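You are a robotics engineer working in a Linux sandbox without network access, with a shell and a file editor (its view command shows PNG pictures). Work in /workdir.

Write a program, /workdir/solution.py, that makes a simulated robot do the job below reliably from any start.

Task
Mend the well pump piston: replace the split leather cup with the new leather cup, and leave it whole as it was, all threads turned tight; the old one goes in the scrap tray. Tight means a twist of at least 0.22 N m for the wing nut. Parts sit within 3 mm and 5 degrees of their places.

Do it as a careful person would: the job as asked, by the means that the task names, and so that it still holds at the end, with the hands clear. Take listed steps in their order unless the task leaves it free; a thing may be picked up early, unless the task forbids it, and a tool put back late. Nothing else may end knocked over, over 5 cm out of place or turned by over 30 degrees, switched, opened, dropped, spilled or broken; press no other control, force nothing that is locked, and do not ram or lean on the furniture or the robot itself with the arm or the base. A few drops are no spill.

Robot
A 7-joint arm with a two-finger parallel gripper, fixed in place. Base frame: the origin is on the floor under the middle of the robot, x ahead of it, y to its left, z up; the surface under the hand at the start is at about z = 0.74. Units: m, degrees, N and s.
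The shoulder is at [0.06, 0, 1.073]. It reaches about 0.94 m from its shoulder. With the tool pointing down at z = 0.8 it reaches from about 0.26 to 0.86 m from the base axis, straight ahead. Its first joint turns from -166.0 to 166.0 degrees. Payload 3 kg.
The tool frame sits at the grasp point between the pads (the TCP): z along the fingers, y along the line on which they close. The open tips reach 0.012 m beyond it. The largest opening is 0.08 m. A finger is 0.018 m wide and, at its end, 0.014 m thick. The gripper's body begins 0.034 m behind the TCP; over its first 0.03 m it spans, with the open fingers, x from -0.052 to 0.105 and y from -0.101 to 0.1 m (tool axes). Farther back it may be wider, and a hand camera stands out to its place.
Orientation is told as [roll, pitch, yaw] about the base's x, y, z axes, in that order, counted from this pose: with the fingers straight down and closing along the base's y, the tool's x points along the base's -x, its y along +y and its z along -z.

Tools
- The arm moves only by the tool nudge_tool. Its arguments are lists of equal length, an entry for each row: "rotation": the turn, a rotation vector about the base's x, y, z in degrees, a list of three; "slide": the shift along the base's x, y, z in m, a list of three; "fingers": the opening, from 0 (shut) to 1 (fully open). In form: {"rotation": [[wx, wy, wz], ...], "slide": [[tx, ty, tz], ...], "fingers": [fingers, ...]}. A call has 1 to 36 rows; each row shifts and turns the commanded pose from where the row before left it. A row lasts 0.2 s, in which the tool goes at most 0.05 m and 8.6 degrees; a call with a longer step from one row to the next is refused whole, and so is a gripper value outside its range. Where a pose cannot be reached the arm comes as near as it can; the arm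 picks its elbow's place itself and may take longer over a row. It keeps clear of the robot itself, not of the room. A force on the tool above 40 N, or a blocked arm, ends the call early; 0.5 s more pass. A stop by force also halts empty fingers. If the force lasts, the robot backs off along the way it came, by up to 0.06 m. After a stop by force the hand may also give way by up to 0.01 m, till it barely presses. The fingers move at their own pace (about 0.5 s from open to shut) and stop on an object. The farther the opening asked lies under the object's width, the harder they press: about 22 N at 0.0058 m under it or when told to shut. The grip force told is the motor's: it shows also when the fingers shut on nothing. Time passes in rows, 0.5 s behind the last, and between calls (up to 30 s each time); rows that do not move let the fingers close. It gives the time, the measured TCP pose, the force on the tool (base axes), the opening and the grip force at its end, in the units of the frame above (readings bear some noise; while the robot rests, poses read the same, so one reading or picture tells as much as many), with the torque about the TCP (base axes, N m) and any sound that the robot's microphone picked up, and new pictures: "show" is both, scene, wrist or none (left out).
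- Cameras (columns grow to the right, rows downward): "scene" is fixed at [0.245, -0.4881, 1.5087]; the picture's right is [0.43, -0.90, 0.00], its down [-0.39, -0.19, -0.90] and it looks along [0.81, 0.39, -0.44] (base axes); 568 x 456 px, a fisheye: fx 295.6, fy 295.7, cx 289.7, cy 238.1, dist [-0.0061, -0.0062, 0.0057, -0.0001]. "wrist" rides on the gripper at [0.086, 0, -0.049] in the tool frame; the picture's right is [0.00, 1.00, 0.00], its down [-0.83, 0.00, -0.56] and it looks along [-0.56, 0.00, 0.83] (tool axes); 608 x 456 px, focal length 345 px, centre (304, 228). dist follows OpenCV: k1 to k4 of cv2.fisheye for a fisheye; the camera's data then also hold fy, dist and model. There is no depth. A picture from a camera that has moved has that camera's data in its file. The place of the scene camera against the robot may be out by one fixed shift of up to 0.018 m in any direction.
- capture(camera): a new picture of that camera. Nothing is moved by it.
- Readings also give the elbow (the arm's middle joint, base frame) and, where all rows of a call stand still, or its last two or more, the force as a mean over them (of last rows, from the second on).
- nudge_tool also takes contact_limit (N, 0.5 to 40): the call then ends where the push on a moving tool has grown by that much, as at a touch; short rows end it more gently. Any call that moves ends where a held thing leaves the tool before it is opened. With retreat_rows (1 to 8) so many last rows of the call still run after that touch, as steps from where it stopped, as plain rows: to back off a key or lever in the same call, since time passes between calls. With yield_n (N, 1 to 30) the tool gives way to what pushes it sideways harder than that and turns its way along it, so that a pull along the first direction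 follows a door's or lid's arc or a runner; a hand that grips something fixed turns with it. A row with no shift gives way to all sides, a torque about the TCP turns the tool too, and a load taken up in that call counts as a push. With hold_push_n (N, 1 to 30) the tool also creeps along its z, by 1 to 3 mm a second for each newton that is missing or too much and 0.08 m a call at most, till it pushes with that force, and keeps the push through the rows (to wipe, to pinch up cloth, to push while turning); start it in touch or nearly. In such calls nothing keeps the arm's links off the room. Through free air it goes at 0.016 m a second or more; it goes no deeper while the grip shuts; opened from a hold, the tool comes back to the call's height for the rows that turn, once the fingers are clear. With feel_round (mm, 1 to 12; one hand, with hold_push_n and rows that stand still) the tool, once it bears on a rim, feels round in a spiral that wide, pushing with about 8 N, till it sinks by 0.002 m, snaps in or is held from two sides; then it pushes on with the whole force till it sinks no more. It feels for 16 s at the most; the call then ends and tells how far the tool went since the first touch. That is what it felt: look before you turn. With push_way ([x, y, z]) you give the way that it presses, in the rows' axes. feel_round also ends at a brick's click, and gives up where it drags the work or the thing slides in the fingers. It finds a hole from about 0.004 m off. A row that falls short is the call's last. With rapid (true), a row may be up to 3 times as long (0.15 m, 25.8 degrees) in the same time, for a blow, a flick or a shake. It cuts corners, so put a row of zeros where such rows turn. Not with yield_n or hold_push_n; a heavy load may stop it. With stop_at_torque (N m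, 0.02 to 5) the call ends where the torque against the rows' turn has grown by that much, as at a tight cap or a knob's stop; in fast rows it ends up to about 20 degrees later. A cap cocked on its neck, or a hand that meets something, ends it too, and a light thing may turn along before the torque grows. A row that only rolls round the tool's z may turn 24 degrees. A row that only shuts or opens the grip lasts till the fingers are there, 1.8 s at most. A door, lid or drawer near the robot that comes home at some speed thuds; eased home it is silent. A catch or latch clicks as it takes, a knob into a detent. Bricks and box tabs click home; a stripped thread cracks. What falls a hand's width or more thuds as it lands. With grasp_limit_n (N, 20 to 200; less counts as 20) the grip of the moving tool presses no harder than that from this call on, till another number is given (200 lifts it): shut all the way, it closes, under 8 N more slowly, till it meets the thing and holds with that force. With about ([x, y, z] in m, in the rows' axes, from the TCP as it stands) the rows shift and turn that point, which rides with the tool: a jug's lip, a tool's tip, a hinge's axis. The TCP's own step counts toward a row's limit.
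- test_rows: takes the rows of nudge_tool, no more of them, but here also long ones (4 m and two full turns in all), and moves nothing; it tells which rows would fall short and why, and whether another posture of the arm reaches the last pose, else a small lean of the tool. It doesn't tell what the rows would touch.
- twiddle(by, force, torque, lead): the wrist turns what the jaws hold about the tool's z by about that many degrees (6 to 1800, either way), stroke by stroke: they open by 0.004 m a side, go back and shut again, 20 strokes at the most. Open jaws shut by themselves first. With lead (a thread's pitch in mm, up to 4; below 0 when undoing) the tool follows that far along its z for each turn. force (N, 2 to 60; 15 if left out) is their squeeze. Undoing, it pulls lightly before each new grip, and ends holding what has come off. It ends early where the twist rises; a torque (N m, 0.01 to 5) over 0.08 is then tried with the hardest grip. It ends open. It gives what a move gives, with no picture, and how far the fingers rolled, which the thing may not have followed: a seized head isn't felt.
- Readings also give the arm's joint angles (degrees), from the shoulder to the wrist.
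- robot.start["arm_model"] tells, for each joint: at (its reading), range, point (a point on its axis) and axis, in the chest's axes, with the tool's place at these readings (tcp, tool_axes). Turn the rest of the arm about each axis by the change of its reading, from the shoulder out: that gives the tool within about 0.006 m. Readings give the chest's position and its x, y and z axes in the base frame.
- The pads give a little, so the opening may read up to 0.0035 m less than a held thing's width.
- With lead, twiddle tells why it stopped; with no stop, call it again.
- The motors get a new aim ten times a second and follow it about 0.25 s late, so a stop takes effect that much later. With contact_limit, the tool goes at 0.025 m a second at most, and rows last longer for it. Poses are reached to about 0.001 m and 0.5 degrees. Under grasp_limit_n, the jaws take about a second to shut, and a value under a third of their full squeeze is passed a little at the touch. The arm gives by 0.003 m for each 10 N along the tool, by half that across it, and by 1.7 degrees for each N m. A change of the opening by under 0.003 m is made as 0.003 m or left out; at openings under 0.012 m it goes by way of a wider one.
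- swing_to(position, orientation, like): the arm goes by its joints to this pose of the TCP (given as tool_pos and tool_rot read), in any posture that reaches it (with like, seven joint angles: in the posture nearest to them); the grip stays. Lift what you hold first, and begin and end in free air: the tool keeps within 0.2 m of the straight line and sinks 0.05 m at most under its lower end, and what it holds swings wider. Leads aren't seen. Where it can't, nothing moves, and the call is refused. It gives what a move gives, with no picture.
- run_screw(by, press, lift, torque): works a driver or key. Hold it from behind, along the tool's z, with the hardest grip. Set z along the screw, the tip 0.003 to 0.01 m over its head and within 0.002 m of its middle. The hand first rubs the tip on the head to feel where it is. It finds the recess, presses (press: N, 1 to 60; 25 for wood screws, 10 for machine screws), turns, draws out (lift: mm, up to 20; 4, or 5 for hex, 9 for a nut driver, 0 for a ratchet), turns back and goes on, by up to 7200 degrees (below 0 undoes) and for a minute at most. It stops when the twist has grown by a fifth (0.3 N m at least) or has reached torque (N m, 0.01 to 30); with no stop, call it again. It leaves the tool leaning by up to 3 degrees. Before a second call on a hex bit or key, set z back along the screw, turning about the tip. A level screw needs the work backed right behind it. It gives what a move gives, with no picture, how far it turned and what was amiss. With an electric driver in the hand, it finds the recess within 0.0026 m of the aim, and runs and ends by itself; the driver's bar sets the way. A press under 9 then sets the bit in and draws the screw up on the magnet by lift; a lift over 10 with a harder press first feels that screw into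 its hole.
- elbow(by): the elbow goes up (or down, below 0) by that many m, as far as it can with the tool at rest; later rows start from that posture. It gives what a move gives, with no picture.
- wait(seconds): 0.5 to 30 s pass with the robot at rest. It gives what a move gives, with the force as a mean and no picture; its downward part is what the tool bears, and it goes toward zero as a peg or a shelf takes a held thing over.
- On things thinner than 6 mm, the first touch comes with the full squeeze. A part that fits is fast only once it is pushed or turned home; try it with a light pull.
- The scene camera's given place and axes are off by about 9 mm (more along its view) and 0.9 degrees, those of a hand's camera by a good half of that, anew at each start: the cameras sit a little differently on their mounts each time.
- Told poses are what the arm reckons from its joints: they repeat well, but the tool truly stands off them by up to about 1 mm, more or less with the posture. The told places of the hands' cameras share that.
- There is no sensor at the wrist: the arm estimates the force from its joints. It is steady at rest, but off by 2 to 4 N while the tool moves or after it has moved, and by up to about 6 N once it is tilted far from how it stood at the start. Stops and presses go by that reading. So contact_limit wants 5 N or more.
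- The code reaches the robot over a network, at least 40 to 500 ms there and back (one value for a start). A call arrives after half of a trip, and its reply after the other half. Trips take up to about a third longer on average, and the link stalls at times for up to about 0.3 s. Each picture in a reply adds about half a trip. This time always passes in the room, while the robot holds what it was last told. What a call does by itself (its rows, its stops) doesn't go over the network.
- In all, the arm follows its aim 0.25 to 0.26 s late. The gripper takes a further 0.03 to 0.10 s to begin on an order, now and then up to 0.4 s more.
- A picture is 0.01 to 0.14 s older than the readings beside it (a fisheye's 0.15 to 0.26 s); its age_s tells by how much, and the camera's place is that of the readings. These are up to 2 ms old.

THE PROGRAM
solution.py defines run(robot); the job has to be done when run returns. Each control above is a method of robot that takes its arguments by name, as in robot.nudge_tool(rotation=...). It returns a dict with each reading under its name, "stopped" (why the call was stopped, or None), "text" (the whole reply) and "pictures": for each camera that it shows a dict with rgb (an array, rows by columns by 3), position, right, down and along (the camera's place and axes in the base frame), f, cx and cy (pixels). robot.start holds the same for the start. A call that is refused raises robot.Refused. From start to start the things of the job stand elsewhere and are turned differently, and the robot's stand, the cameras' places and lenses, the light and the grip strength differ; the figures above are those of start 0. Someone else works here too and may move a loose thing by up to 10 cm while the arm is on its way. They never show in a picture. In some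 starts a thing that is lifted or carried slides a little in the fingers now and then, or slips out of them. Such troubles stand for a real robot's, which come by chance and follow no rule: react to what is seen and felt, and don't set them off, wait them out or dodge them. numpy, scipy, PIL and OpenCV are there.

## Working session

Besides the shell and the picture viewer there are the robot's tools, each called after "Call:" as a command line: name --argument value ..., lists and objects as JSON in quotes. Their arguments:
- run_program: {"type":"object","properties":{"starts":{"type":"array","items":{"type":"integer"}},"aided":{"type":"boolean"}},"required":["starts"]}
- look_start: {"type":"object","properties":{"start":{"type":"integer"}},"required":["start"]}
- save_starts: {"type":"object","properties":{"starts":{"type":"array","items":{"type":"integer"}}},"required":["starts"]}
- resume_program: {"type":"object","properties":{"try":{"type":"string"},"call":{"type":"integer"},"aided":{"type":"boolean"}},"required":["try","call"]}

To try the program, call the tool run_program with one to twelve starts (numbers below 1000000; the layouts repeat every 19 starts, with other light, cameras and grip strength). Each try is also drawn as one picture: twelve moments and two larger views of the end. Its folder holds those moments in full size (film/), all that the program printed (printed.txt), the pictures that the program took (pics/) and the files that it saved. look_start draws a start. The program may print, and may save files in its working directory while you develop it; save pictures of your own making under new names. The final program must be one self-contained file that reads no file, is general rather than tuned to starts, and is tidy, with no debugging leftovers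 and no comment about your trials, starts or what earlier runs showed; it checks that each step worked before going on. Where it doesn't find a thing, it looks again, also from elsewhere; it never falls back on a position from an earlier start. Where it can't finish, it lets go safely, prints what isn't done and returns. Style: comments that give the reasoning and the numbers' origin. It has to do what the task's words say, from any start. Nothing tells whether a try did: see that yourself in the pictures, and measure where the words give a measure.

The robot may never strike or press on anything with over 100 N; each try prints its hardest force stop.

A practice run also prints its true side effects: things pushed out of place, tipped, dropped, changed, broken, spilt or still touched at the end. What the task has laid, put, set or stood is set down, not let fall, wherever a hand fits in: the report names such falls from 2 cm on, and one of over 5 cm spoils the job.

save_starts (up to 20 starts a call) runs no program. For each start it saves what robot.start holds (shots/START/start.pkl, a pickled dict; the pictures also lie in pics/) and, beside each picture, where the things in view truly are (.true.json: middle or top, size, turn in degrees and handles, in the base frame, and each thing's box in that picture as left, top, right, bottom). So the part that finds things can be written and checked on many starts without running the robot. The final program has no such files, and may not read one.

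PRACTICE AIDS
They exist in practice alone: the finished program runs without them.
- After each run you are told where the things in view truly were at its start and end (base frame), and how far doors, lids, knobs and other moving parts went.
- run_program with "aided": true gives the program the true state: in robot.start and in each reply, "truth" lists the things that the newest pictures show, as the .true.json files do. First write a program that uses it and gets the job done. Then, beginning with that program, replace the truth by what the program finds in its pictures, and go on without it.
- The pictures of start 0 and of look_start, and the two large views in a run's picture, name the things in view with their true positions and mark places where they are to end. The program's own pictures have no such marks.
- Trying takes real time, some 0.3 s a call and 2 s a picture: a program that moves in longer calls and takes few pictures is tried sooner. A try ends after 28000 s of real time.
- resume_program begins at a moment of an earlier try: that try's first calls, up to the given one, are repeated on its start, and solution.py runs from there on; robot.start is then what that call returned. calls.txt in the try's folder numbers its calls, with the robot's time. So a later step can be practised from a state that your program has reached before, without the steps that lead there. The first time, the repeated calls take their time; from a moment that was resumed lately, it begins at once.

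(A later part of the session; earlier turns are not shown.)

Call:
run_program --starts '[30,31,32,33,34,35]' --aided true

```text
start 30: the program ran to its end; ended at 511 s after 207 calls; force stops 6, the hardest at 47 N; side effects: none; picture: runs/022_start30/film.png
truly, at the start (base frame, m): leather cup middle [0.48, 0.233, 0.749], turned 153.0 degrees; brass spacer middle [0.576, 0.407, 0.832], turned -45.0 degrees; leather cup middle [0.576, 0.407, 0.859], turned -45.0 degrees; piston follower middle [0.576, 0.407, 0.867], turned -45.0 degrees; wing nut middle [0.576, 0.407, 0.893], turned -45.0 degrees; split leather cup middle [0.576, 0.407, 0.819], turned -45.0 degrees; scrap tray top [0.641, 0.173, 0.744], turned -41.0 degrees
truly, at the end (base frame, m): leather cup middle [0.48, 0.233, 0.749], turned 153.0 degrees; brass spacer middle [0.376, 0.648, 0.758], turned -20.0 degrees; leather cup middle [0.297, 0.486, 0.749], turned -21.0 degrees; piston follower middle [0.375, 0.387, 0.753], turned -91.0 degrees; wing nut middle [0.417, 0.527, 0.753], turned -8.0 degrees; split leather cup middle [0.354, 0.289, 0.749], turned -40.0 degrees; scrap tray top [0.641, 0.173, 0.744], turned -41.0 degrees; scrap tray middle [0.641, 0.173, 0.752], turned -41.0 degrees
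scrap the split cup: it slipped out of the fingers; trying again
scrap the split cup: it has to be stood up first; trying again
scrap the split cup: the arm was stopped on its way; trying again
scrap the split cup: the arm was stopped on its way; trying again
scrap the split cup: it slipped out of the fingers; trying again
Not finished: the hand cannot get into the tray. Still to do: scrap the split cup, fit the new cup, fit the spacer, fit the upper cup, fit the follower, fit the wing nut

start 31: the program ran to its end; ended at 576 s after 152 calls; force stops 0; side effects: none; picture: runs/022_start31/film.png
truly, at the start (base frame, m): leather cup middle [0.544, 0.512, 0.749], turned 124.0 degrees; brass spacer middle [0.541, 0.371, 0.832], turned -45.0 degrees; leather cup middle [0.541, 0.371, 0.859], turned -45.0 degrees; piston follower middle [0.541, 0.371, 0.867], turned -45.0 degrees; wing nut middle [0.541, 0.371, 0.893], turned -45.0 degrees; split leather cup middle [0.541, 0.371, 0.819], turned -45.0 degrees; scrap tray top [0.687, 0.249, 0.744], turned -68.0 degrees
truly, at the end (base frame, m): leather cup middle [0.544, 0.512, 0.749], turned 124.0 degrees; brass spacer middle [0.541, 0.371, 0.832], turned -45.0 degrees; leather cup middle [0.541, 0.371, 0.859], turned -45.0 degrees; piston follower middle [0.541, 0.371, 0.867], turned -45.0 degrees; wing nut middle [0.474, 0.378, 0.753], turned -14.0 degrees; split leather cup middle [0.541, 0.371, 0.819], turned -45.0 degrees; scrap tray top [0.687, 0.249, 0.744], turned -68.0 degrees; leaflet middle [0.738, 0.558, 0.873], turned -42.0 degrees; scrap tray middle [0.687, 0.249, 0.752], turned -68.0 degrees
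take off the wing nut: it slipped out of the fingers; trying again
take off the wing nut: it is not where it was; trying again
take off the wing nut: it is not where it was; trying again
take off the wing nut: it is not where it was; trying again
take off the wing nut: it is not where it was; trying again
take off the wing nut: it is not where it was; trying again
take off the wing nut: it is not where it was; trying again
take off the wing nut: it is not where it was; trying again
take off the wing nut: it is not where it was; trying again
take off the wing nut: it is not where it was; trying again
take off the wing nut: it is not where it was; trying again
take off the wing nut: it is not where it was; trying again
take off the wing nut: it is not where it was; trying again
take off the wing nut: it is not where it was; trying again
Not finished: the wing nut failed too often. Still to do: take off the wing nut, take off the follower, take off the upper cup, take off the spacer, scrap the split cup, fit the new cup, fit the spacer, fit the upper cup, fit the follower, fit the wing nut

start 32: the program ran to its end; ended at 1113 s after 420 calls; force stops 0; side effects: none; picture: runs/022_start32/film.png
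truly, at the start (base frame, m): leather cup middle [0.494, -0.43, 0.749], turned -89.0 degrees; brass spacer middle [0.442, -0.399, 0.832], turned -135.0 degrees; leather cup middle [0.442, -0.399, 0.859], turned -135.0 degrees; piston follower middle [0.442, -0.399, 0.867], turned -135.0 degrees; wing nut middle [0.442, -0.399, 0.893], turned -135.0 degrees; split leather cup middle [0.442, -0.399, 0.819], turned -135.0 degrees; scrap tray top [0.276, -0.462, 0.744], turned -99.0 degrees; scrap tray middle [0.276, -0.462, 0.752], turned -99.0 degrees
truly, at the end (base frame, m): leather cup middle [0.442, -0.399, 0.819], turned -27.0 degrees; brass spacer middle [0.442, -0.399, 0.832], turned -140.0 degrees; leather cup middle [0.442, -0.399, 0.859], turned -54.0 degrees; piston follower middle [0.442, -0.4, 0.867], turned -135.0 degrees; wing nut middle [0.442, -0.399, 0.893], turned -69.0 degrees; split leather cup middle [0.275, -0.463, 0.753], turned 169.0 degrees; scrap tray top [0.276, -0.462, 0.744], turned -99.0 degrees; leaflet middle [0.647, -0.569, 0.873], turned -144.0 degrees; scrap tray middle [0.276, -0.462, 0.752], turned -99.0 degrees
take off the upper cup: it slipped out of the fingers; trying again
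take off the upper cup: it has to be stood up first; trying again
fit the new cup: it has to be brought out first; trying again
fit the upper cup: it slipped out of the fingers; trying again
fit the upper cup: it has to be stood up first; trying again
fit the wing nut: it slipped out of the fingers; trying again
Done: the new cup is in, the wing nut is tight and the split cup is in the tray.

start 33: the program ran to its end; ended at 914 s after 373 calls; force stops 0; side effects: none; picture: runs/022_start33/film.png
truly, at the start (base frame, m): leather cup middle [0.712, 0.043, 0.749], turned -130.0 degrees; brass spacer middle [0.645, 0.03, 0.832], turned -90.0 degrees; leather cup middle [0.645, 0.03, 0.859], turned -90.0 degrees; piston follower middle [0.645, 0.03, 0.867], turned -90.0 degrees; wing nut middle [0.645, 0.03, 0.893], turned -90.0 degrees; split leather cup middle [0.645, 0.03, 0.819], turned -90.0 degrees; scrap tray top [0.597, -0.159, 0.744], turned -110.0 degrees; scrap tray middle [0.597, -0.159, 0.752], turned -110.0 degrees
truly, at the end (base frame, m): leather cup middle [0.712, 0.043, 0.749], turned -130.0 degrees; brass spacer middle [0.526, 0.269, 0.758], turned -65.0 degrees; leather cup middle [0.446, 0.01, 0.749], turned -87.0 degrees; piston follower middle [0.645, 0.231, 0.753], turned -133.0 degrees; wing nut middle [0.485, 0.149, 0.753], turned 137.0 degrees; split leather cup middle [0.598, -0.163, 0.753], turned 88.0 degrees; scrap tray top [0.597, -0.16, 0.744], turned -110.0 degrees; leaflet middle [0.937, 0.042, 0.873], turned -78.0 degrees; scrap tray middle [0.597, -0.16, 0.752], turned -110.0 degrees
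take off the wing nut: it slipped out of the fingers; trying again
take off the wing nut: it has to be stood up first; trying again
take off the wing nut: the fingers missed it; trying again
take off the wing nut: it has to be stood up first; trying again
scrap the split cup: it slipped out of the fingers; trying again
scrap the split cup: it has to be stood up first; trying again
scrap the split cup: it slipped out of the fingers; trying again
scrap the split cup: it has to be stood up first; trying again
fit the new cup: it is not where it was; trying again
fit the new cup: it is not where it was; trying again
fit the new cup: it is not where it was; trying again
fit the new cup: it is not where it was; trying again
fit the new cup: it is not where it was; trying again
fit the new cup: it is not where it was; trying again
fit the new cup: it is not where it was; trying again
fit the new cup: it is not where it was; trying again
fit the new cup: it is not where it was; trying again
fit the new cup: it is not where it was; trying again
fit the new cup: it is not where it was; trying again
fit the new cup: it is not where it was; trying again
fit the new cup: it is not where it was; trying again
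fit the new cup: it is not where it was; trying again
Not finished: the new cup failed too often. Still to do: fit the new cup, fit the spacer, fit the upper cup, fit the follower, fit the wing nut

start 34: the program ran to its end; ended at 1099 s after 412 calls; force stops 0; side effects: none; picture: runs/022_start34/film.png
truly, at the start (base frame, m): leather cup middle [0.45, 0.55, 0.749], turned -101.0 degrees; brass spacer middle [0.576, 0.477, 0.832], turned -45.0 degrees; leather cup middle [0.576, 0.477, 0.859], turned -45.0 degrees; piston follower middle [0.576, 0.477, 0.867], turned -45.0 degrees; wing nut middle [0.576, 0.477, 0.893], turned -45.0 degrees; split leather cup middle [0.576, 0.477, 0.819], turned -45.0 degrees; scrap tray top [0.721, 0.214, 0.744], turned -78.0 degrees
truly, at the end (base frame, m): leather cup middle [0.576, 0.478, 0.819], turned -13.0 degrees; brass spacer middle [0.576, 0.477, 0.832], turned -45.0 degrees; leather cup middle [0.576, 0.478, 0.859], turned -81.0 degrees; piston follower middle [0.576, 0.477, 0.867], turned -103.0 degrees; wing nut middle [0.576, 0.477, 0.893], turned 18.0 degrees; split leather cup middle [0.723, 0.213, 0.753], turned -48.0 degrees; scrap tray top [0.721, 0.214, 0.744], turned -78.0 degrees; leaflet middle [0.797, 0.617, 0.873], turned -60.0 degrees; scrap tray middle [0.721, 0.214, 0.752], turned -78.0 degrees
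take off the follower: it slipped out of the fingers; trying again
take off the follower: it has to be stood up first; trying again
fit the new cup: it slipped out of the fingers; trying again
fit the new cup: it has to be stood up first; trying again
fit the upper cup: it slipped out of the fingers; trying again
Done: the new cup is in, the wing nut is tight and the split cup is in the tray.

start 35: the program ran to its end; ended at 390 s after 150 calls; force stops 0; side effects: none; picture: runs/022_start35/film.png
truly, at the start (base frame, m): leather cup middle [0.653, 0.028, 0.749], turned 22.0 degrees; brass spacer middle [0.795, -0.02, 0.832], turned -90.0 degrees; leather cup middle [0.795, -0.02, 0.859], turned -90.0 degrees; piston follower middle [0.795, -0.02, 0.867], turned -90.0 degrees; wing nut middle [0.795, -0.02, 0.893], turned -90.0 degrees; split leather cup middle [0.795, -0.02, 0.819], turned -90.0 degrees; scrap tray top [0.723, -0.169, 0.744], turned -51.0 degrees
truly, at the end (base frame, m): leather cup middle [0.653, 0.028, 0.749], turned 22.0 degrees; brass spacer middle [0.795, -0.02, 0.832], turned -90.0 degrees; leather cup middle [0.78, -0.073, 0.765], turned 148.0 degrees; piston follower middle [0.596, 0.179, 0.753], turned -131.0 degrees; wing nut middle [0.715, 0.2, 0.753], turned 136.0 degrees; split leather cup middle [0.795, -0.02, 0.819], turned -90.0 degrees; scrap tray top [0.723, -0.169, 0.744], turned -51.0 degrees; scrap tray middle [0.723, -0.169, 0.752], turned -51.0 degrees; leaflet middle [1.065, -0.098, 0.873], turned -100.0 degrees
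take off the wing nut: it slipped out of the fingers; trying again
take off the upper cup: it slipped out of the fingers; trying again
Not finished: the hand cannot get at the fallen upper cup. Still to do: take off the upper cup, take off the spacer, scrap the split cup, fit the new cup, fit the spacer, fit the upper cup, fit the follower, fit the wing nut
```

```bash
cd /workdir; wc -l src/*.py; cat src/a_head.py
```

```text
  139 src/a_head.py
  294 src/b_vision.py
  120 src/c_arm.py
   71 src/d_bench.py
  689 src/e_job.py
   18 src/x_drop.py
   15 src/x_inj.py
    4 src/x_look.py
   44 src/z_dev.py
 1394 total
"""Replace the split leather cup of the well pump piston.

The piston stands on a bolted stand. On its rod sit, from below: the split cup, a brass spacer,
a second cup, the follower and a wing nut. They are taken off and parked on free table, the
split cup goes into the scrap tray, and the stack is built up again on the new cup.

Everything is found with the wrist camera, which is first calibrated on the piston itself. All
parts are round, so they are recognised and measured by their circular edges. Lengths are in m,
angles in degrees. Sizes of the parts, the stand and the hand were measured in pictures.
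"""
from collections import namedtuple

import cv2
import numpy as np
from scipy.optimize import least_squares, minimize
from scipy.spatial.transform import Rotation

UP = np.array([0.0, 0.0, 1.0])
TABLE = 0.74       # as given; the calibration refines it
ROD_TOP = 0.1535   # above the table
THREAD = 0.00175   # pitch of the M12 rod
PAD = 0.003        # the pads' middle lies this far beyond the TCP
OPEN = 0.08        # largest opening
CAMERA = np.array([0.086, 0.0, -0.049])  # the wrist camera in the tool frame, as given

# Hand yaw is counted from the direction in which the arm reaches out. The last joint allows
# about -95 to 185. Wide parts are held with the hand leaning by 45: the rod then passes between
# palm and camera, so they can be lowered all the way. At yaw 120 that posture is far from all
# joint limits.
LEAN, LEAN_YAW = 45, 120
YAW_MIN, YAW_MAX = -90, 180
PITCH_MIN, PITCH_MAX = -30, 65  # beyond these, the camera or the hand's back meets the table


def heading(degrees):
    return np.array([np.cos(np.radians(degrees)), np.sin(np.radians(degrees)), 0.0])


def turned(*sections):
    """A round body as convex pieces of eight corners. A section is given by the radius of its
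    bore, its outer radii below and above, and its heights below and above."""
    return np.array([[r * heading(a) + h * UP for a in (start, start + 22.5)
                      for r, h in ((bore, low), (r_low, low), (bore, high), (r_high, high))]
                     for bore, r_low, r_high, low, high in sections for start in np.arange(0, 360, 22.5)])


# A circular edge. sign is +1 where the inside is brighter in that colour channel. Against the blue
# table, red shows the light parts best and blue the dark split cup.
Ring = namedtuple("Ring", "height radius sign channel", defaults=[0])
# radius, height: outline. width: where it is gripped. grip: the pads' height over its foot.
# pitch: the hand's lean. belt: the height at which it is widest.
Shape = namedtuple("Shape", "radius height width grip pitch belt colour rings solid")
CUP = Shape(0.0285, 0.018, 0.056, 0.0145, LEAN, 0.011, "warm",
            [Ring(0.018, 0.0284, 1), Ring(0.018, 0.02575, -1), Ring(0.004, 0.0064, -1)],
            turned((0.0064, 0.0268, 0.0272, 0, 0.004), (0.025, 0.0272, 0.0285, 0.004, 0.018)))
SPLIT_CUP = CUP._replace(colour="dark",
                         rings=[Ring(0.018, 0.0284, -1, 2), Ring(0.018, 0.02575, -1), Ring(0.004, 0.0064, 1, 2)])
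SPACER = Shape(0.0235, 0.036, 0.0468, 0.032, LEAN, 0.032, "warm",
               [Ring(0.036, 0.0228, 1), Ring(0.036, 0.0069, -1)],
               turned((0.0069, 0.0235, 0.0235, 0, 0.007), (0.0069, 0.016, 0.016, 0.007, 0.029),
                      (0.0069, 0.0235, 0.0235, 0.029, 0.036)))
FOLLOWER = Shape(0.0235, 0.026, 0.0264, 0.025, 0, 0.003, "grey",
                 [Ring(0.026, 0.0064, -1), Ring(0.026, 0.0124, 1), Ring(0.0055, 0.0232, 1)],
                 turned((0.0064, 0.0235, 0.0235, 0, 0.0055), (0.0064, 0.0132, 0.0132, 0.0055, 0.026)))
WING = 0.0044  # thickness; the wings lie along the nut's x
WINGS = [[(side * x, y, z) for y in (-WING / 2, WING / 2) for x, z in outline] for side in (-1, 1)
         for outline in (((0.011, 0.001), (0.018, 0.004), (0.0265, 0.017), (0.011, 0.013)),
                         ((0.011, 0.013), (0.0265, 0.017), (0.0255, 0.024), (0.02, 0.0255)))]
NUT = Shape(0.027, 0.0255, 0.0232, 0.012, 0, 0.019, "warm",
            [Ring(0.0144, 0.00625, -1), Ring(0.0144, 0.0101, 1)],
            np.vstack([turned((0.00625, 0.0116, 0.0116, 0, 0.0144)), WINGS]))
# The whole piston from above: the upper cup's rim, the nut's bore and the rod's end.
PISTON_RINGS = [Ring(0.128, 0.02845, 1), Ring(0.128, 0.02575, -1), Ring(0.1544, 0.00624, -1), Ring(0.1536, 0.005, 1)]
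NUT_LOOK = 0.025  # from this far over its grip, both wings of the nut are in the picture
# What stays on the stand: the piston's cage with the seat on top, and the rod.
PISTON_SOLID = turned((0, 0.025, 0.025, 0, 0.071), (0, 0.006, 0.006, 0.071, ROD_TOP))
TRAY_SIZE, TRAY_HEIGHT, TRAY_FLOOR = np.array([0.13, 0.11]), 0.025, 0.004


class GiveUp(Exception):
    """The job cannot be finished."""


class Retry(Exception):
    """A step went wrong in a way that a fresh look and a fresh grip may mend."""


class Dropped(Retry):
    """The held part has left the fingers."""


def azimuth(point):
    return np.degrees(np.arctan2(point[1], point[0]))


def apart(a, b):
    """Distance in the table's plane."""
    return np.linalg.norm((np.asarray(a) - b)[..., :2], axis=-1)


def spin(rotvec):
    return Rotation.from_rotvec(rotvec).as_matrix()


def attitude(yaw, pitch, roll=0.0):
    """The tool's axes as columns. With a pitch above 0 the camera is on top."""
    return Rotation.from_euler("xyz", [roll, pitch, yaw], degrees=True).as_matrix() * [-1, 1, -1]


def lying(yaw, tilt=0.0, turn=0.0):
    """A part's axes as columns: turned about its own axis, tilted about x, then yawed."""
    return Rotation.from_euler("ZXZ", [yaw, tilt, turn], degrees=True).as_matrix()


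def righting(axis):
    """The hand's lean that brings an axis, given in the tool frame, nearest to upright."""
    return np.clip(np.degrees(np.arctan2(axis[0], -axis[2])), PITCH_MIN, PITCH_MAX)


def tool_frame(reply):
    roll, pitch, yaw = reply["tool_rot"]
    return np.array(reply["tool_pos"], float), attitude(yaw, pitch, roll)


def grid(centre, half, step):
    """A level square of points; rows go along y, columns along x."""
    t = np.arange(-round(half / step), round(half / step) + 1) * step
    x, y = np.meshgrid(t, t)
    return centre + np.dstack([x, y, 0 * x])


def circle(axis, count):
    """Unit vectors all round an axis."""
    e = np.cross(axis, [0.8, 0.53, 0.28])
    e /= np.linalg.norm(e)
    a = np.linspace(0, 2 * np.pi, count, endpoint=False)
    return np.outer(np.cos(a), e) + np.outer(np.sin(a), np.cross(axis, e))
```

```bash
cd /workdir; cat src/e_job.py | head -420
```

```text
# --------------------------------------------------------------------------------------- job

class Part:
    def __init__(self, name, shape, seat):
        self.name, self.shape = name, shape
        self.seat = seat      # its foot's height over the table when it is on the rod
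        self.state = "rod"    # or "table", "fallen", "hand", "tray", "lost"
        self.foot = None      # where it was last seen
        self.axes = lying(0)  # and how it lay there

    @property
    def yaw(self):
        return azimuth(self.axes[:, 0])

    @yaw.setter
    def yaw(self, yaw):
        self.axes = lying(yaw)


class Job:
    def __init__(self, robot):
        self.arm = Arm(robot)
        self.mount = np.zeros(6)
        self.piston = self.bench = self.tray = None
        self.nut = Part("wing nut", NUT, 0.14)
        self.upper = [self.nut, Part("follower", FOLLOWER, 0.114), Part("upper cup", CUP, 0.11),
                      Part("spacer", SPACER, 0.074)]
        self.old, self.new = Part("split cup", SPLIT_CUP, 0.07), Part("new cup", CUP, 0.07)
        self.new.state = "lost"
        self.parts = self.upper + [self.old, self.new]
        self.held = None                        # the part in the fingers,
        self.held_foot = self.held_axes = None  # its pose in the tool frame,
        self.held_share = 0.0                   # and how much of its edges showed when it was gripped
        self.blocked = []                       # poses at which a grip failed
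        self.steps = ([(part, self.park, "take off the") for part in self.upper]
                      + [(self.old, self.scrap, "scrap the")]
                      + [(part, self.fit, "fit the") for part in [self.new] + self.upper[::-1]])

    def do(self):
        self.survey()
        while self.steps:
            part, put, verb = self.steps[0]
            for _ in range(14):
                try:
                    if self.held:
                        self.park(part)
                    self.take(part)
                    put(part)
                    break
                except Retry as why:
                    print(f"{verb} {part.name}: {why}; trying again")
                    if isinstance(why, Dropped):
                        self.held, part.state, part.foot = None, "lost", self.on_table(self.arm.pos)
                        self.arm.fingers(part.shape.width + 0.01)
            else:
                raise GiveUp(f"the {part.name} failed too often")
            self.steps.pop(0)

    def leave(self):
        """Set down what is still held and take the hand away."""
        try:
            if self.held:
                self.park(self.held)
        except (Retry, GiveUp):
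            self.arm.width = None
            self.arm.touch(TABLE - self.arm.pos[2])
        self.arm.fingers(self.arm.gap + 0.012)
        self.arm.rise(max(1.06 - self.arm.pos[2], 0))

    # ---- moving about

    def on_table(self, point):
        return np.array([point[0], point[1], self.piston[2]])

    def relief(self, without=None):
        posts = [(self.piston, p.shape.radius, p.seat + p.shape.height) if p.state == "rod"
                 else (p.foot, p.shape.radius, p.foot[2] - self.piston[2] + p.shape.height)
                 for p in self.parts if p is not without and p.state in ("rod", "table", "tray")]
        return self.bench.relief(self.tray, posts)

    def held_points(self):
        return self.held_foot + self.held.shape.solid.reshape(-1, 3) @ self.held_axes.T

    def body(self):
        """Points on the hand and on the held part, in the tool frame."""
        if self.held:
            return np.vstack([hand_points(self.arm.gap), self.held_points()])
        return hand_points(self.arm.opening)

    def route(self, pos, yaw, pitch):
        """Poses that lead up, across and down to a pose, 2 cm clear of everything on the way.
        The way across is no higher than it has to be, so that a part that slips falls little."""
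        start, yaw0, pitch0 = self.arm.pose
        s = np.linspace(0, 1, int(max(apart(pos, start) / 0.025, abs(yaw - yaw0) / 7.5, abs(pitch - pitch0) / 6)) + 2)
        pitches = pitch0 + s * (pitch - pitch0)
        if abs(yaw - yaw0) > 75:  # leaning, the wrist cannot point every way
            pitches = pitch0 * np.maximum(1 - 2 * s, 0) + pitch * np.maximum(2 * s - 1, 0)
        yaws = yaw0 + s * (yaw - yaw0)
        places = np.array([heading(azimuth(start) + t * (azimuth(pos) - azimuth(start)))
                           * (apart(start, 0) + t * (apart(pos, 0) - apart(start, 0))) for t in s])
        need = np.zeros(len(s))
        if self.bench:
            # A loose part may have been moved anywhere, so the table counts as that high.
            relief, body = np.maximum(self.bench.grown(self.relief(), 0.02), 0.028), self.body()
            need = np.array([self.bench.shortfall(relief, p + body @ attitude(a, b).T) + 0.015
                             for p, a, b in zip(places, yaws, pitches)])
        need[0], need[-1] = max(need[0], start[2]), max(need[-1], pos[2])
        for i in range(len(s)):  # a string pulled taut over the heights needed
            for k in range(i + 1, len(s)):
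                places[i:k + 1, 2] = np.maximum(places[i:k + 1, 2], np.linspace(need[i], need[k], k - i + 1))
        poses = list(zip(places, yaws, pitches))
        return poses[:1] + poses + poses[-1:] + [(pos, yaw, pitch)]

    def go(self, pos, yaw, pitch, picture=False):
        if not self.arm.follow(self.route(pos, yaw, pitch), rest=2, picture=picture):
            self.arm.rise(0.03)
            raise Retry("the arm was stopped on its way")

    def view(self):
        if "wrist" not in (self.arm.reply.get("pictures") or {}):
            self.arm.send([], picture=True)
        return View(self.arm.reply, self.mount)

    def look_from(self, pos, yaw, pitch):
        """Take a picture from this pose, or from higher up if something is in the hand's way."""
        if self.bench:
            hand = pos + self.body() @ attitude(yaw, pitch).T
            pos = pos + max(self.bench.shortfall(self.bench.grown(self.relief(), 0.007), hand) + 0.005, 0) * UP
        self.go(pos, yaw, pitch, picture=True)
        return self.view()

    def look_at(self, point, height):
        """Look down on a point with the TCP that high above it. With the hand leaning, the
        camera looks 11 degrees ahead of straight down, from 0.026 ahead of the TCP."""
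        point = point * np.r_[[np.clip(apart(point, 0), 0.45, 0.82) / apart(point, 0)] * 2, 1]
        yaw = azimuth(point) + LEAN_YAW
        return self.look_from(point + (0.03 + 0.15 * height) * heading(yaw) + height * UP, yaw, LEAN)

    @staticmethod
    def pose_for(pads, yaw, pitch):
        """The pose that has the middle between the pads at this point."""
        return pads - PAD * attitude(yaw, pitch)[:, 2], yaw, pitch

    def low_pose(self, pads, yaw, pitch, leeway=0.006):
        """The same near the table: higher by up to leeway, to keep the hand 0.0015 above it, or else None."""
        pos, yaw, pitch = self.pose_for(pads, yaw, pitch)
        short = self.piston[2] + 0.0015 - pos[2] - (hand_points(OPEN) @ attitude(yaw, pitch)[2]).min()
        return (pos + max(short, 0) * UP, yaw, pitch) if short < leeway else None

    def pose_with(self, foot, yaw, pitch):
        """The pose that has the held part's foot at this point."""
        return foot - attitude(yaw, pitch) @ self.held_foot, yaw, pitch

    def held_height(self):
        return (self.arm.pos + self.arm.rot @ self.held_foot)[2] - self.piston[2]

    def choose(self, options, points, without=None):
        """Of (cost, pose) options, the best in reach at which these points on the hand are
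        clear of everything. Nothing overhangs in the map, so the way down is then clear too."""
        relief = self.relief(without)
        margins = [(extra, self.bench.grown(relief, margin))
                   for margin, extra in ((0.02, 0), (0.012, 0.3), (0.007, 0.8), (0.004, 2), (0.002, 4))]
        ranked = []
        for cost, (pos, yaw, pitch) in [option for option in options if option[1]]:
            cost += sum(apart(pos, p) < 0.01 and abs(yaw - a) < 25 and abs(pitch - b) < 10 for p, a, b in self.blocked)
            placed = pos + points @ attitude(yaw, pitch).T
            for extra, grown in margins:
                if self.bench.shortfall(grown, placed) < -0.002:
                    ranked.append((cost + extra, (pos, yaw, pitch)))
                    break
        for _, pose in sorted(ranked, key=lambda r: r[0])[:40]:
            if self.arm.reaches(self.route(*pose)):
                return pose
        return None

    # ---- finding things

    def survey(self):
        """Find the piston, calibrate the camera on it and map the table around it."""
        views = [self.view()]
        guess = self.find_piston(views)
        out = azimuth(guess)
        # Stay over the leaflet's height until the hand is above the piston. From 4 cm over the
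        # wings, four sides and two leaning views fix all six errors of the mount.
        close = [self.look_from(guess + z * UP, out + yaw, pitch)
                 for z, yaw, pitch in ((0.31, LEAN_YAW, LEAN), (0.205, LEAN_YAW, LEAN), (0.205, 175, 0),
                                       (0.205, 105, 0), (0.205, 30, 0), (0.205, -60, 0))]
        self.mount, self.piston, error = calibrate(close, guess)
        if error > 0.6:
            raise GiveUp("the piston does not look as it should")
        views += close
        for view in views:
            view.remount(self.mount)
            view.masks["card"] = view.card()
        self.bench = Bench(self.piston, views)
        self.nut.foot = self.piston + self.nut.seat * UP
        self.nut.yaw = wing_yaw(close[1], self.nut.foot)
        for view in views:
            self.note_tray(view)
        self.locate(self.new, views)

    def find_piston(self, views):
        """Look closer at whatever may be the stand; failing that, sweep along the table."""
        start = azimuth(self.arm.pos)
        sweep = [0.68 * heading(start + a) + TABLE * UP for a in (0, 30, -30, 60, -60, 90, -90, 120, -120)]
        places, tried = find_stands(views[0])[:2], []
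        while places or sweep:
            if places:
                place = places.pop(0)
            else:
                place = sweep.pop(0)
                if not any(view.has("table", grid(place, 0.2, 0.02)).any() for view in views):
                    continue
            views.append(self.look_at(place, 0.36))
            score, foot = match_piston(views[-1])
            if score > 0.4:  # the rim scores about 0.7, anything else 0.2
                # Two more views show the table in front of the piston and to both sides.
                for side in (-0.17, 0.17):
                    views.append(self.look_at(foot - 0.1 * heading(azimuth(foot))
                                              + side * heading(azimuth(foot) + 90), 0.4))
                return foot
            if all(apart(place, seen) > 0.1 for seen in tried):
                tried.append(place)
                places += [p for p in find_stands(views[-1])[:1] if all(apart(p, seen) > 0.1 for seen in tried)]
        raise GiveUp("the piston was not found")

    def note_tray(self, view):
        found = find_tray(view, self.piston[2])
        if found and apart(found[1], self.piston) < 0.6:
            self.tray = found[1:]
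        return found is not None

    def spot(self, view, part, near, half):
        """The best sighting of the part upright on the table, as (score, foot)."""
        shape = part.shape
        places, scores = ring_scores(view, shape.rings, self.on_table(near), half)
        scores[(apart(places, self.piston) < 0.03) | (self.bench.fixed[self.bench.cells(places)] > 0.06)] = 0
        for other in self.parts:
            if other is not part and other.state in ("table", "tray"):
                scores[apart(places, other.foot) < 0.02] = 0
        for _ in range(5):
            score, foot = scores.max(), places.reshape(-1, 3)[scores.argmax()]
            a, b = shape.rings[:2]
            face = foot + a.height * UP + (a.radius + b.radius) / 2 * circle(UP, 36)
            if view.has(shape.colour, face).mean() > 0.5:
                return score, foot
            scores[apart(places, foot) < 0.01] = 0
        return 0.0, None

    def locate(self, part, views=()):
        """Find a part whose place is not known: in these views, on the rod, or around where it was."""
        if views and self.find_upright(part, views):
            return
        near = self.piston if part.foot is None else self.on_table(part.foot)
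        self.arm.opening = OPEN
        if part.foot is not None and apart(near, self.piston) < 0.07 and self.on_rod(part):
            part.state = "rod"
            return
        decoys = []
        for height, away, ways in ((0.2, 0, [0]), (0.3, 0.12, [180, 60, -60]), (0.36, 0.3, [120, -120, 60, -60])):
            for way in ways:
                view = self.look_at(near + away * heading(azimuth(near) + way), height)
                self.note_tray(view)
                if self.find_upright(part, [view]) or self.find_fallen(part, view, decoys):
                    return
        raise GiveUp(f"the {part.name} was not found")

    def find_upright(self, part, views, near=None):
        """From high up, an upright part's rings score over 0.75, and anything else under 0.6."""
        sightings = [self.spot(view, part, *((view.pos, 0.4) if near is None else (near, 0.06))) + (view,)
                     for view in views]
        score, foot, view = max(sightings, key=lambda s: s[0])
        self.trace("found", part, score, foot)
        if score > 0.65:
            part.state, part.foot, part.yaw = "table", foot, wing_yaw(view, foot)
        return score > 0.65

    def find_fallen(self, part, view, decoys):
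        """Look from three sides at each unexplained patch of the part's colour on the table."""
        def evidence(view):
            known = [self.piston + PISTON_SOLID]
            known += [self.piston + p.seat * UP + p.shape.solid for p in self.parts if p.state == "rod"]
            known += [p.foot + p.shape.solid @ p.axes.T for p in self.parts if p.state in ("table", "tray")]
            return view.evidence(shape.colour, np.vstack(known))

        shape = part.shape
        for other in self.parts:  # it may have knocked against them
            if other.state == "table":
                self.find_upright(other, [view], other.foot)
        for outline in view.blobs(evidence(view) > 0, 120):
            points = view.on_plane(outline.astype(float), self.piston + 0.015 * UP)
            near = self.on_table(points.mean(0))
            if (not 0.01 < apart(points, near).max() < 0.05 or not 0.3 < apart(near, 0) < 0.9
                    or view.table_share(outline) < 0.25 or any(apart(near, decoy) < 0.03 for decoy in decoys)):
                continue
            views = [self.look_at(near + 0.06 * heading(azimuth(near) + way), 0.16) for way in (60, 180, 300)]
            if self.find_upright(part, views):
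                return True
            contrast, foot, axes = fit_fallen(views, [evidence(v) for v in views], shape, near)
            self.trace("fallen", part, contrast, foot + axes[:, 2] * shape.height / 2, np.degrees(np.arccos(axes[2, 2])), azimuth(axes[:, 0]))
            if shape is SPACER and axes[2, 2] < 0:  # it is the same at both ends
                foot, axes = foot + shape.height * axes[:, 2], axes * [1, -1, -1]
            if contrast > 0.3:
                part.state, part.foot, part.axes = "fallen", foot, axes
                return True
            decoys.append(near)
        return False

    def on_rod(self, part):
        """Look whether the part sits in its place on the rod."""
        seat = self.piston + part.seat * UP
        view = self.look_from(*self.pose_for(seat + (part.shape.grip + 0.07) * UP,
                                             azimuth(seat) + LEAN_YAW, LEAN))
        if part is self.nut:
            return self.measure_nut()
        if part.shape is FOLLOWER:  # grey in a brown cup: its colour shows better than its edges
            return view.has("grey", seat + 0.0055 * UP + 0.018 * circle(UP, 36)).mean() > 0.6
        rings = [ring for ring in part.shape.rings if ring.radius > 0.008]  # the rod hides the bore
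        score, _ = best_match(view, rings, seat, 0.002)
        self.trace("on_rod", part, score)
        return score > 0.45  # about 0.8 if it is there, and 0.2 if not

    # ---- taking

    def take(self, part):
        if part.state == "lost":
            self.locate(part)
        if part.state == "fallen":
            self.pick_fallen(part)
            raise Retry("it has to be stood up first")
        if part.state != "rod":
            self.pick(part)
        elif part is self.nut:
            self.unscrew()
        else:
            self.lift_off(part)

    def hold(self, part, foot):
        self.held, part.state = part, "hand"
        self.held_foot, self.held_axes = (foot - self.arm.pos) @ self.arm.rot, self.arm.rot.T @ part.axes

    def lower_hand(self, pos, yaw, pitch):
        """From straight above, go down to a gripping pose."""
        self.arm.settle(np.array([pos[0], pos[1], self.arm.pos[2]]), yaw, pitch)
        if self.arm.touch(pos[2] - self.arm.pos[2], 10) and self.arm.pos[2] > pos[2] + 0.002:
            self.blocked.append((pos, yaw, pitch))
            self.arm.rise(0.04)
            raise Retry("the hand met something on its way down")
        self.arm.settle(pos, yaw, pitch)

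    def grip_at(self, pose, least, most):
        """Come down on a part and shut the fingers, which must end between these openings."""
        self.go(pose[0] + 0.04 * UP, *pose[1:])
        self.lower_hand(*pose)
        opening = self.arm.opening
        if not self.arm.grip(least, most, picture=True):
            self.blocked.append(pose)
            self.arm.fingers(opening)
            self.arm.rise(0.04)
            raise Retry("the fingers missed it")

    def rod_yaw(self, part):
        """The hand's yaw at the rod. The follower is held from above, its palm clear of the leaflet."""
        return azimuth(self.piston) + (LEAN_YAW if part.shape.pitch else YAW_MAX)

    def lift_off(self, part):
        shape, seat = part.shape, self.piston + part.seat * UP
        self.arm.opening = shape.width + 0.016
        self.grip_at(self.pose_for(seat + shape.grip * UP, self.rod_yaw(part), shape.pitch), shape.width, shape.width)
        self.hold(part, seat)
        if self.arm.touch(ROD_TOP - part.seat + 0.005, 15) and self.held_height() < ROD_TOP:
            self.slide_down(part)
            raise Retry("it stuck on the rod")

    def plan_grip(self, part):
        """How to grip a part that stands on the table: the pose, and the width between the pads.
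        In a tight place the grip is narrower and higher, or the nut is taken by a wing."""
        shape, out = part.shape, azimuth(part.foot)
        ways = [(shape.width, 0.012, shape.grip * UP), (shape.width, 0.006, max(shape.grip, 0.0195) * UP)]
        yaws = [(0, yaw) for yaw in range(YAW_MIN, YAW_MAX + 1, 10)]
        if part is self.nut:
            ways += [(WING, 0.016, 0.024 * UP + side * 0.021 * heading(part.yaw)) for side in (1, -1)]
            # The wings clear the fingers while they are less than 44 degrees askew.
            yaws = [(abs(skew) / 40, part.yaw - out + turn + skew)
                    for turn in range(-540, 541, 180) for skew in range(-30, 31, 10)]
        for width, play, pads in ways:
            self.arm.opening = width + play
            pose = self.choose([(cost + abs(yaw - LEAN_YAW) / 600 + (pitch != shape.pitch) * (1 + abs(pitch) / 200),
                                 self.low_pose(part.foot + pads, out + yaw, pitch))
                                for cost, yaw in yaws if YAW_MIN <= yaw <= YAW_MAX
                                for pitch in (60, 45, 30, 15, 0, -15, -25)], self.body(), part)
            if pose:
                return pose, width
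        raise GiveUp(f"the hand cannot get at the {part.name}")

    def pick(self, part):
        """Take a part from the table. It is looked at last from just above, since it may have been moved."""
        shape = part.shape
        for _ in range(3):
            (pos, yaw, pitch), width = self.plan_grip(part)
            # The camera sits beside the fingers: bring it over the part, so that height errors do not count.
            view = self.look_from(pos + 0.05 * UP + 0.04 * np.clip(1 - pitch / LEAN, 0, 1) * heading(yaw), yaw, pitch)
            score, foot = self.spot(view, part, part.foot, 0.03)
            self.trace("spot", part, score, foot, yaw - azimuth(pos), pitch, width)
            if score < 0.35:  # from so near, nothing else scores over 0.3
                part.state = "lost"
                raise Retry("it is not where it was")
            foot, _, _ = fit_part(view, shape.rings, foot, UP, np.eye(3)[:2])
            shift, part.foot = foot - part.foot, foot
            turn = (wing_yaw(view, foot) - part.yaw + 90) % 180 - 90 if part is self.nut else 0
            part.yaw += turn
            if np.linalg.norm(shift) < 0.004 and abs(turn) < 10:
                break
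        else:
            raise Retry("it does not keep still")
        self.grip_at((pos + shift, yaw + turn, pitch), width, width)
        view, across = self.view(), self.arm.rot[:, 1]
        foot = foot + across * ((self.arm.pos - foot) @ across)  # the fingers centre it
        foot, _, self.held_share = fit_part(view, shape.rings, foot, UP, view.across(foot))
        self.trace("gripped", part, self.held_share, foot)
```

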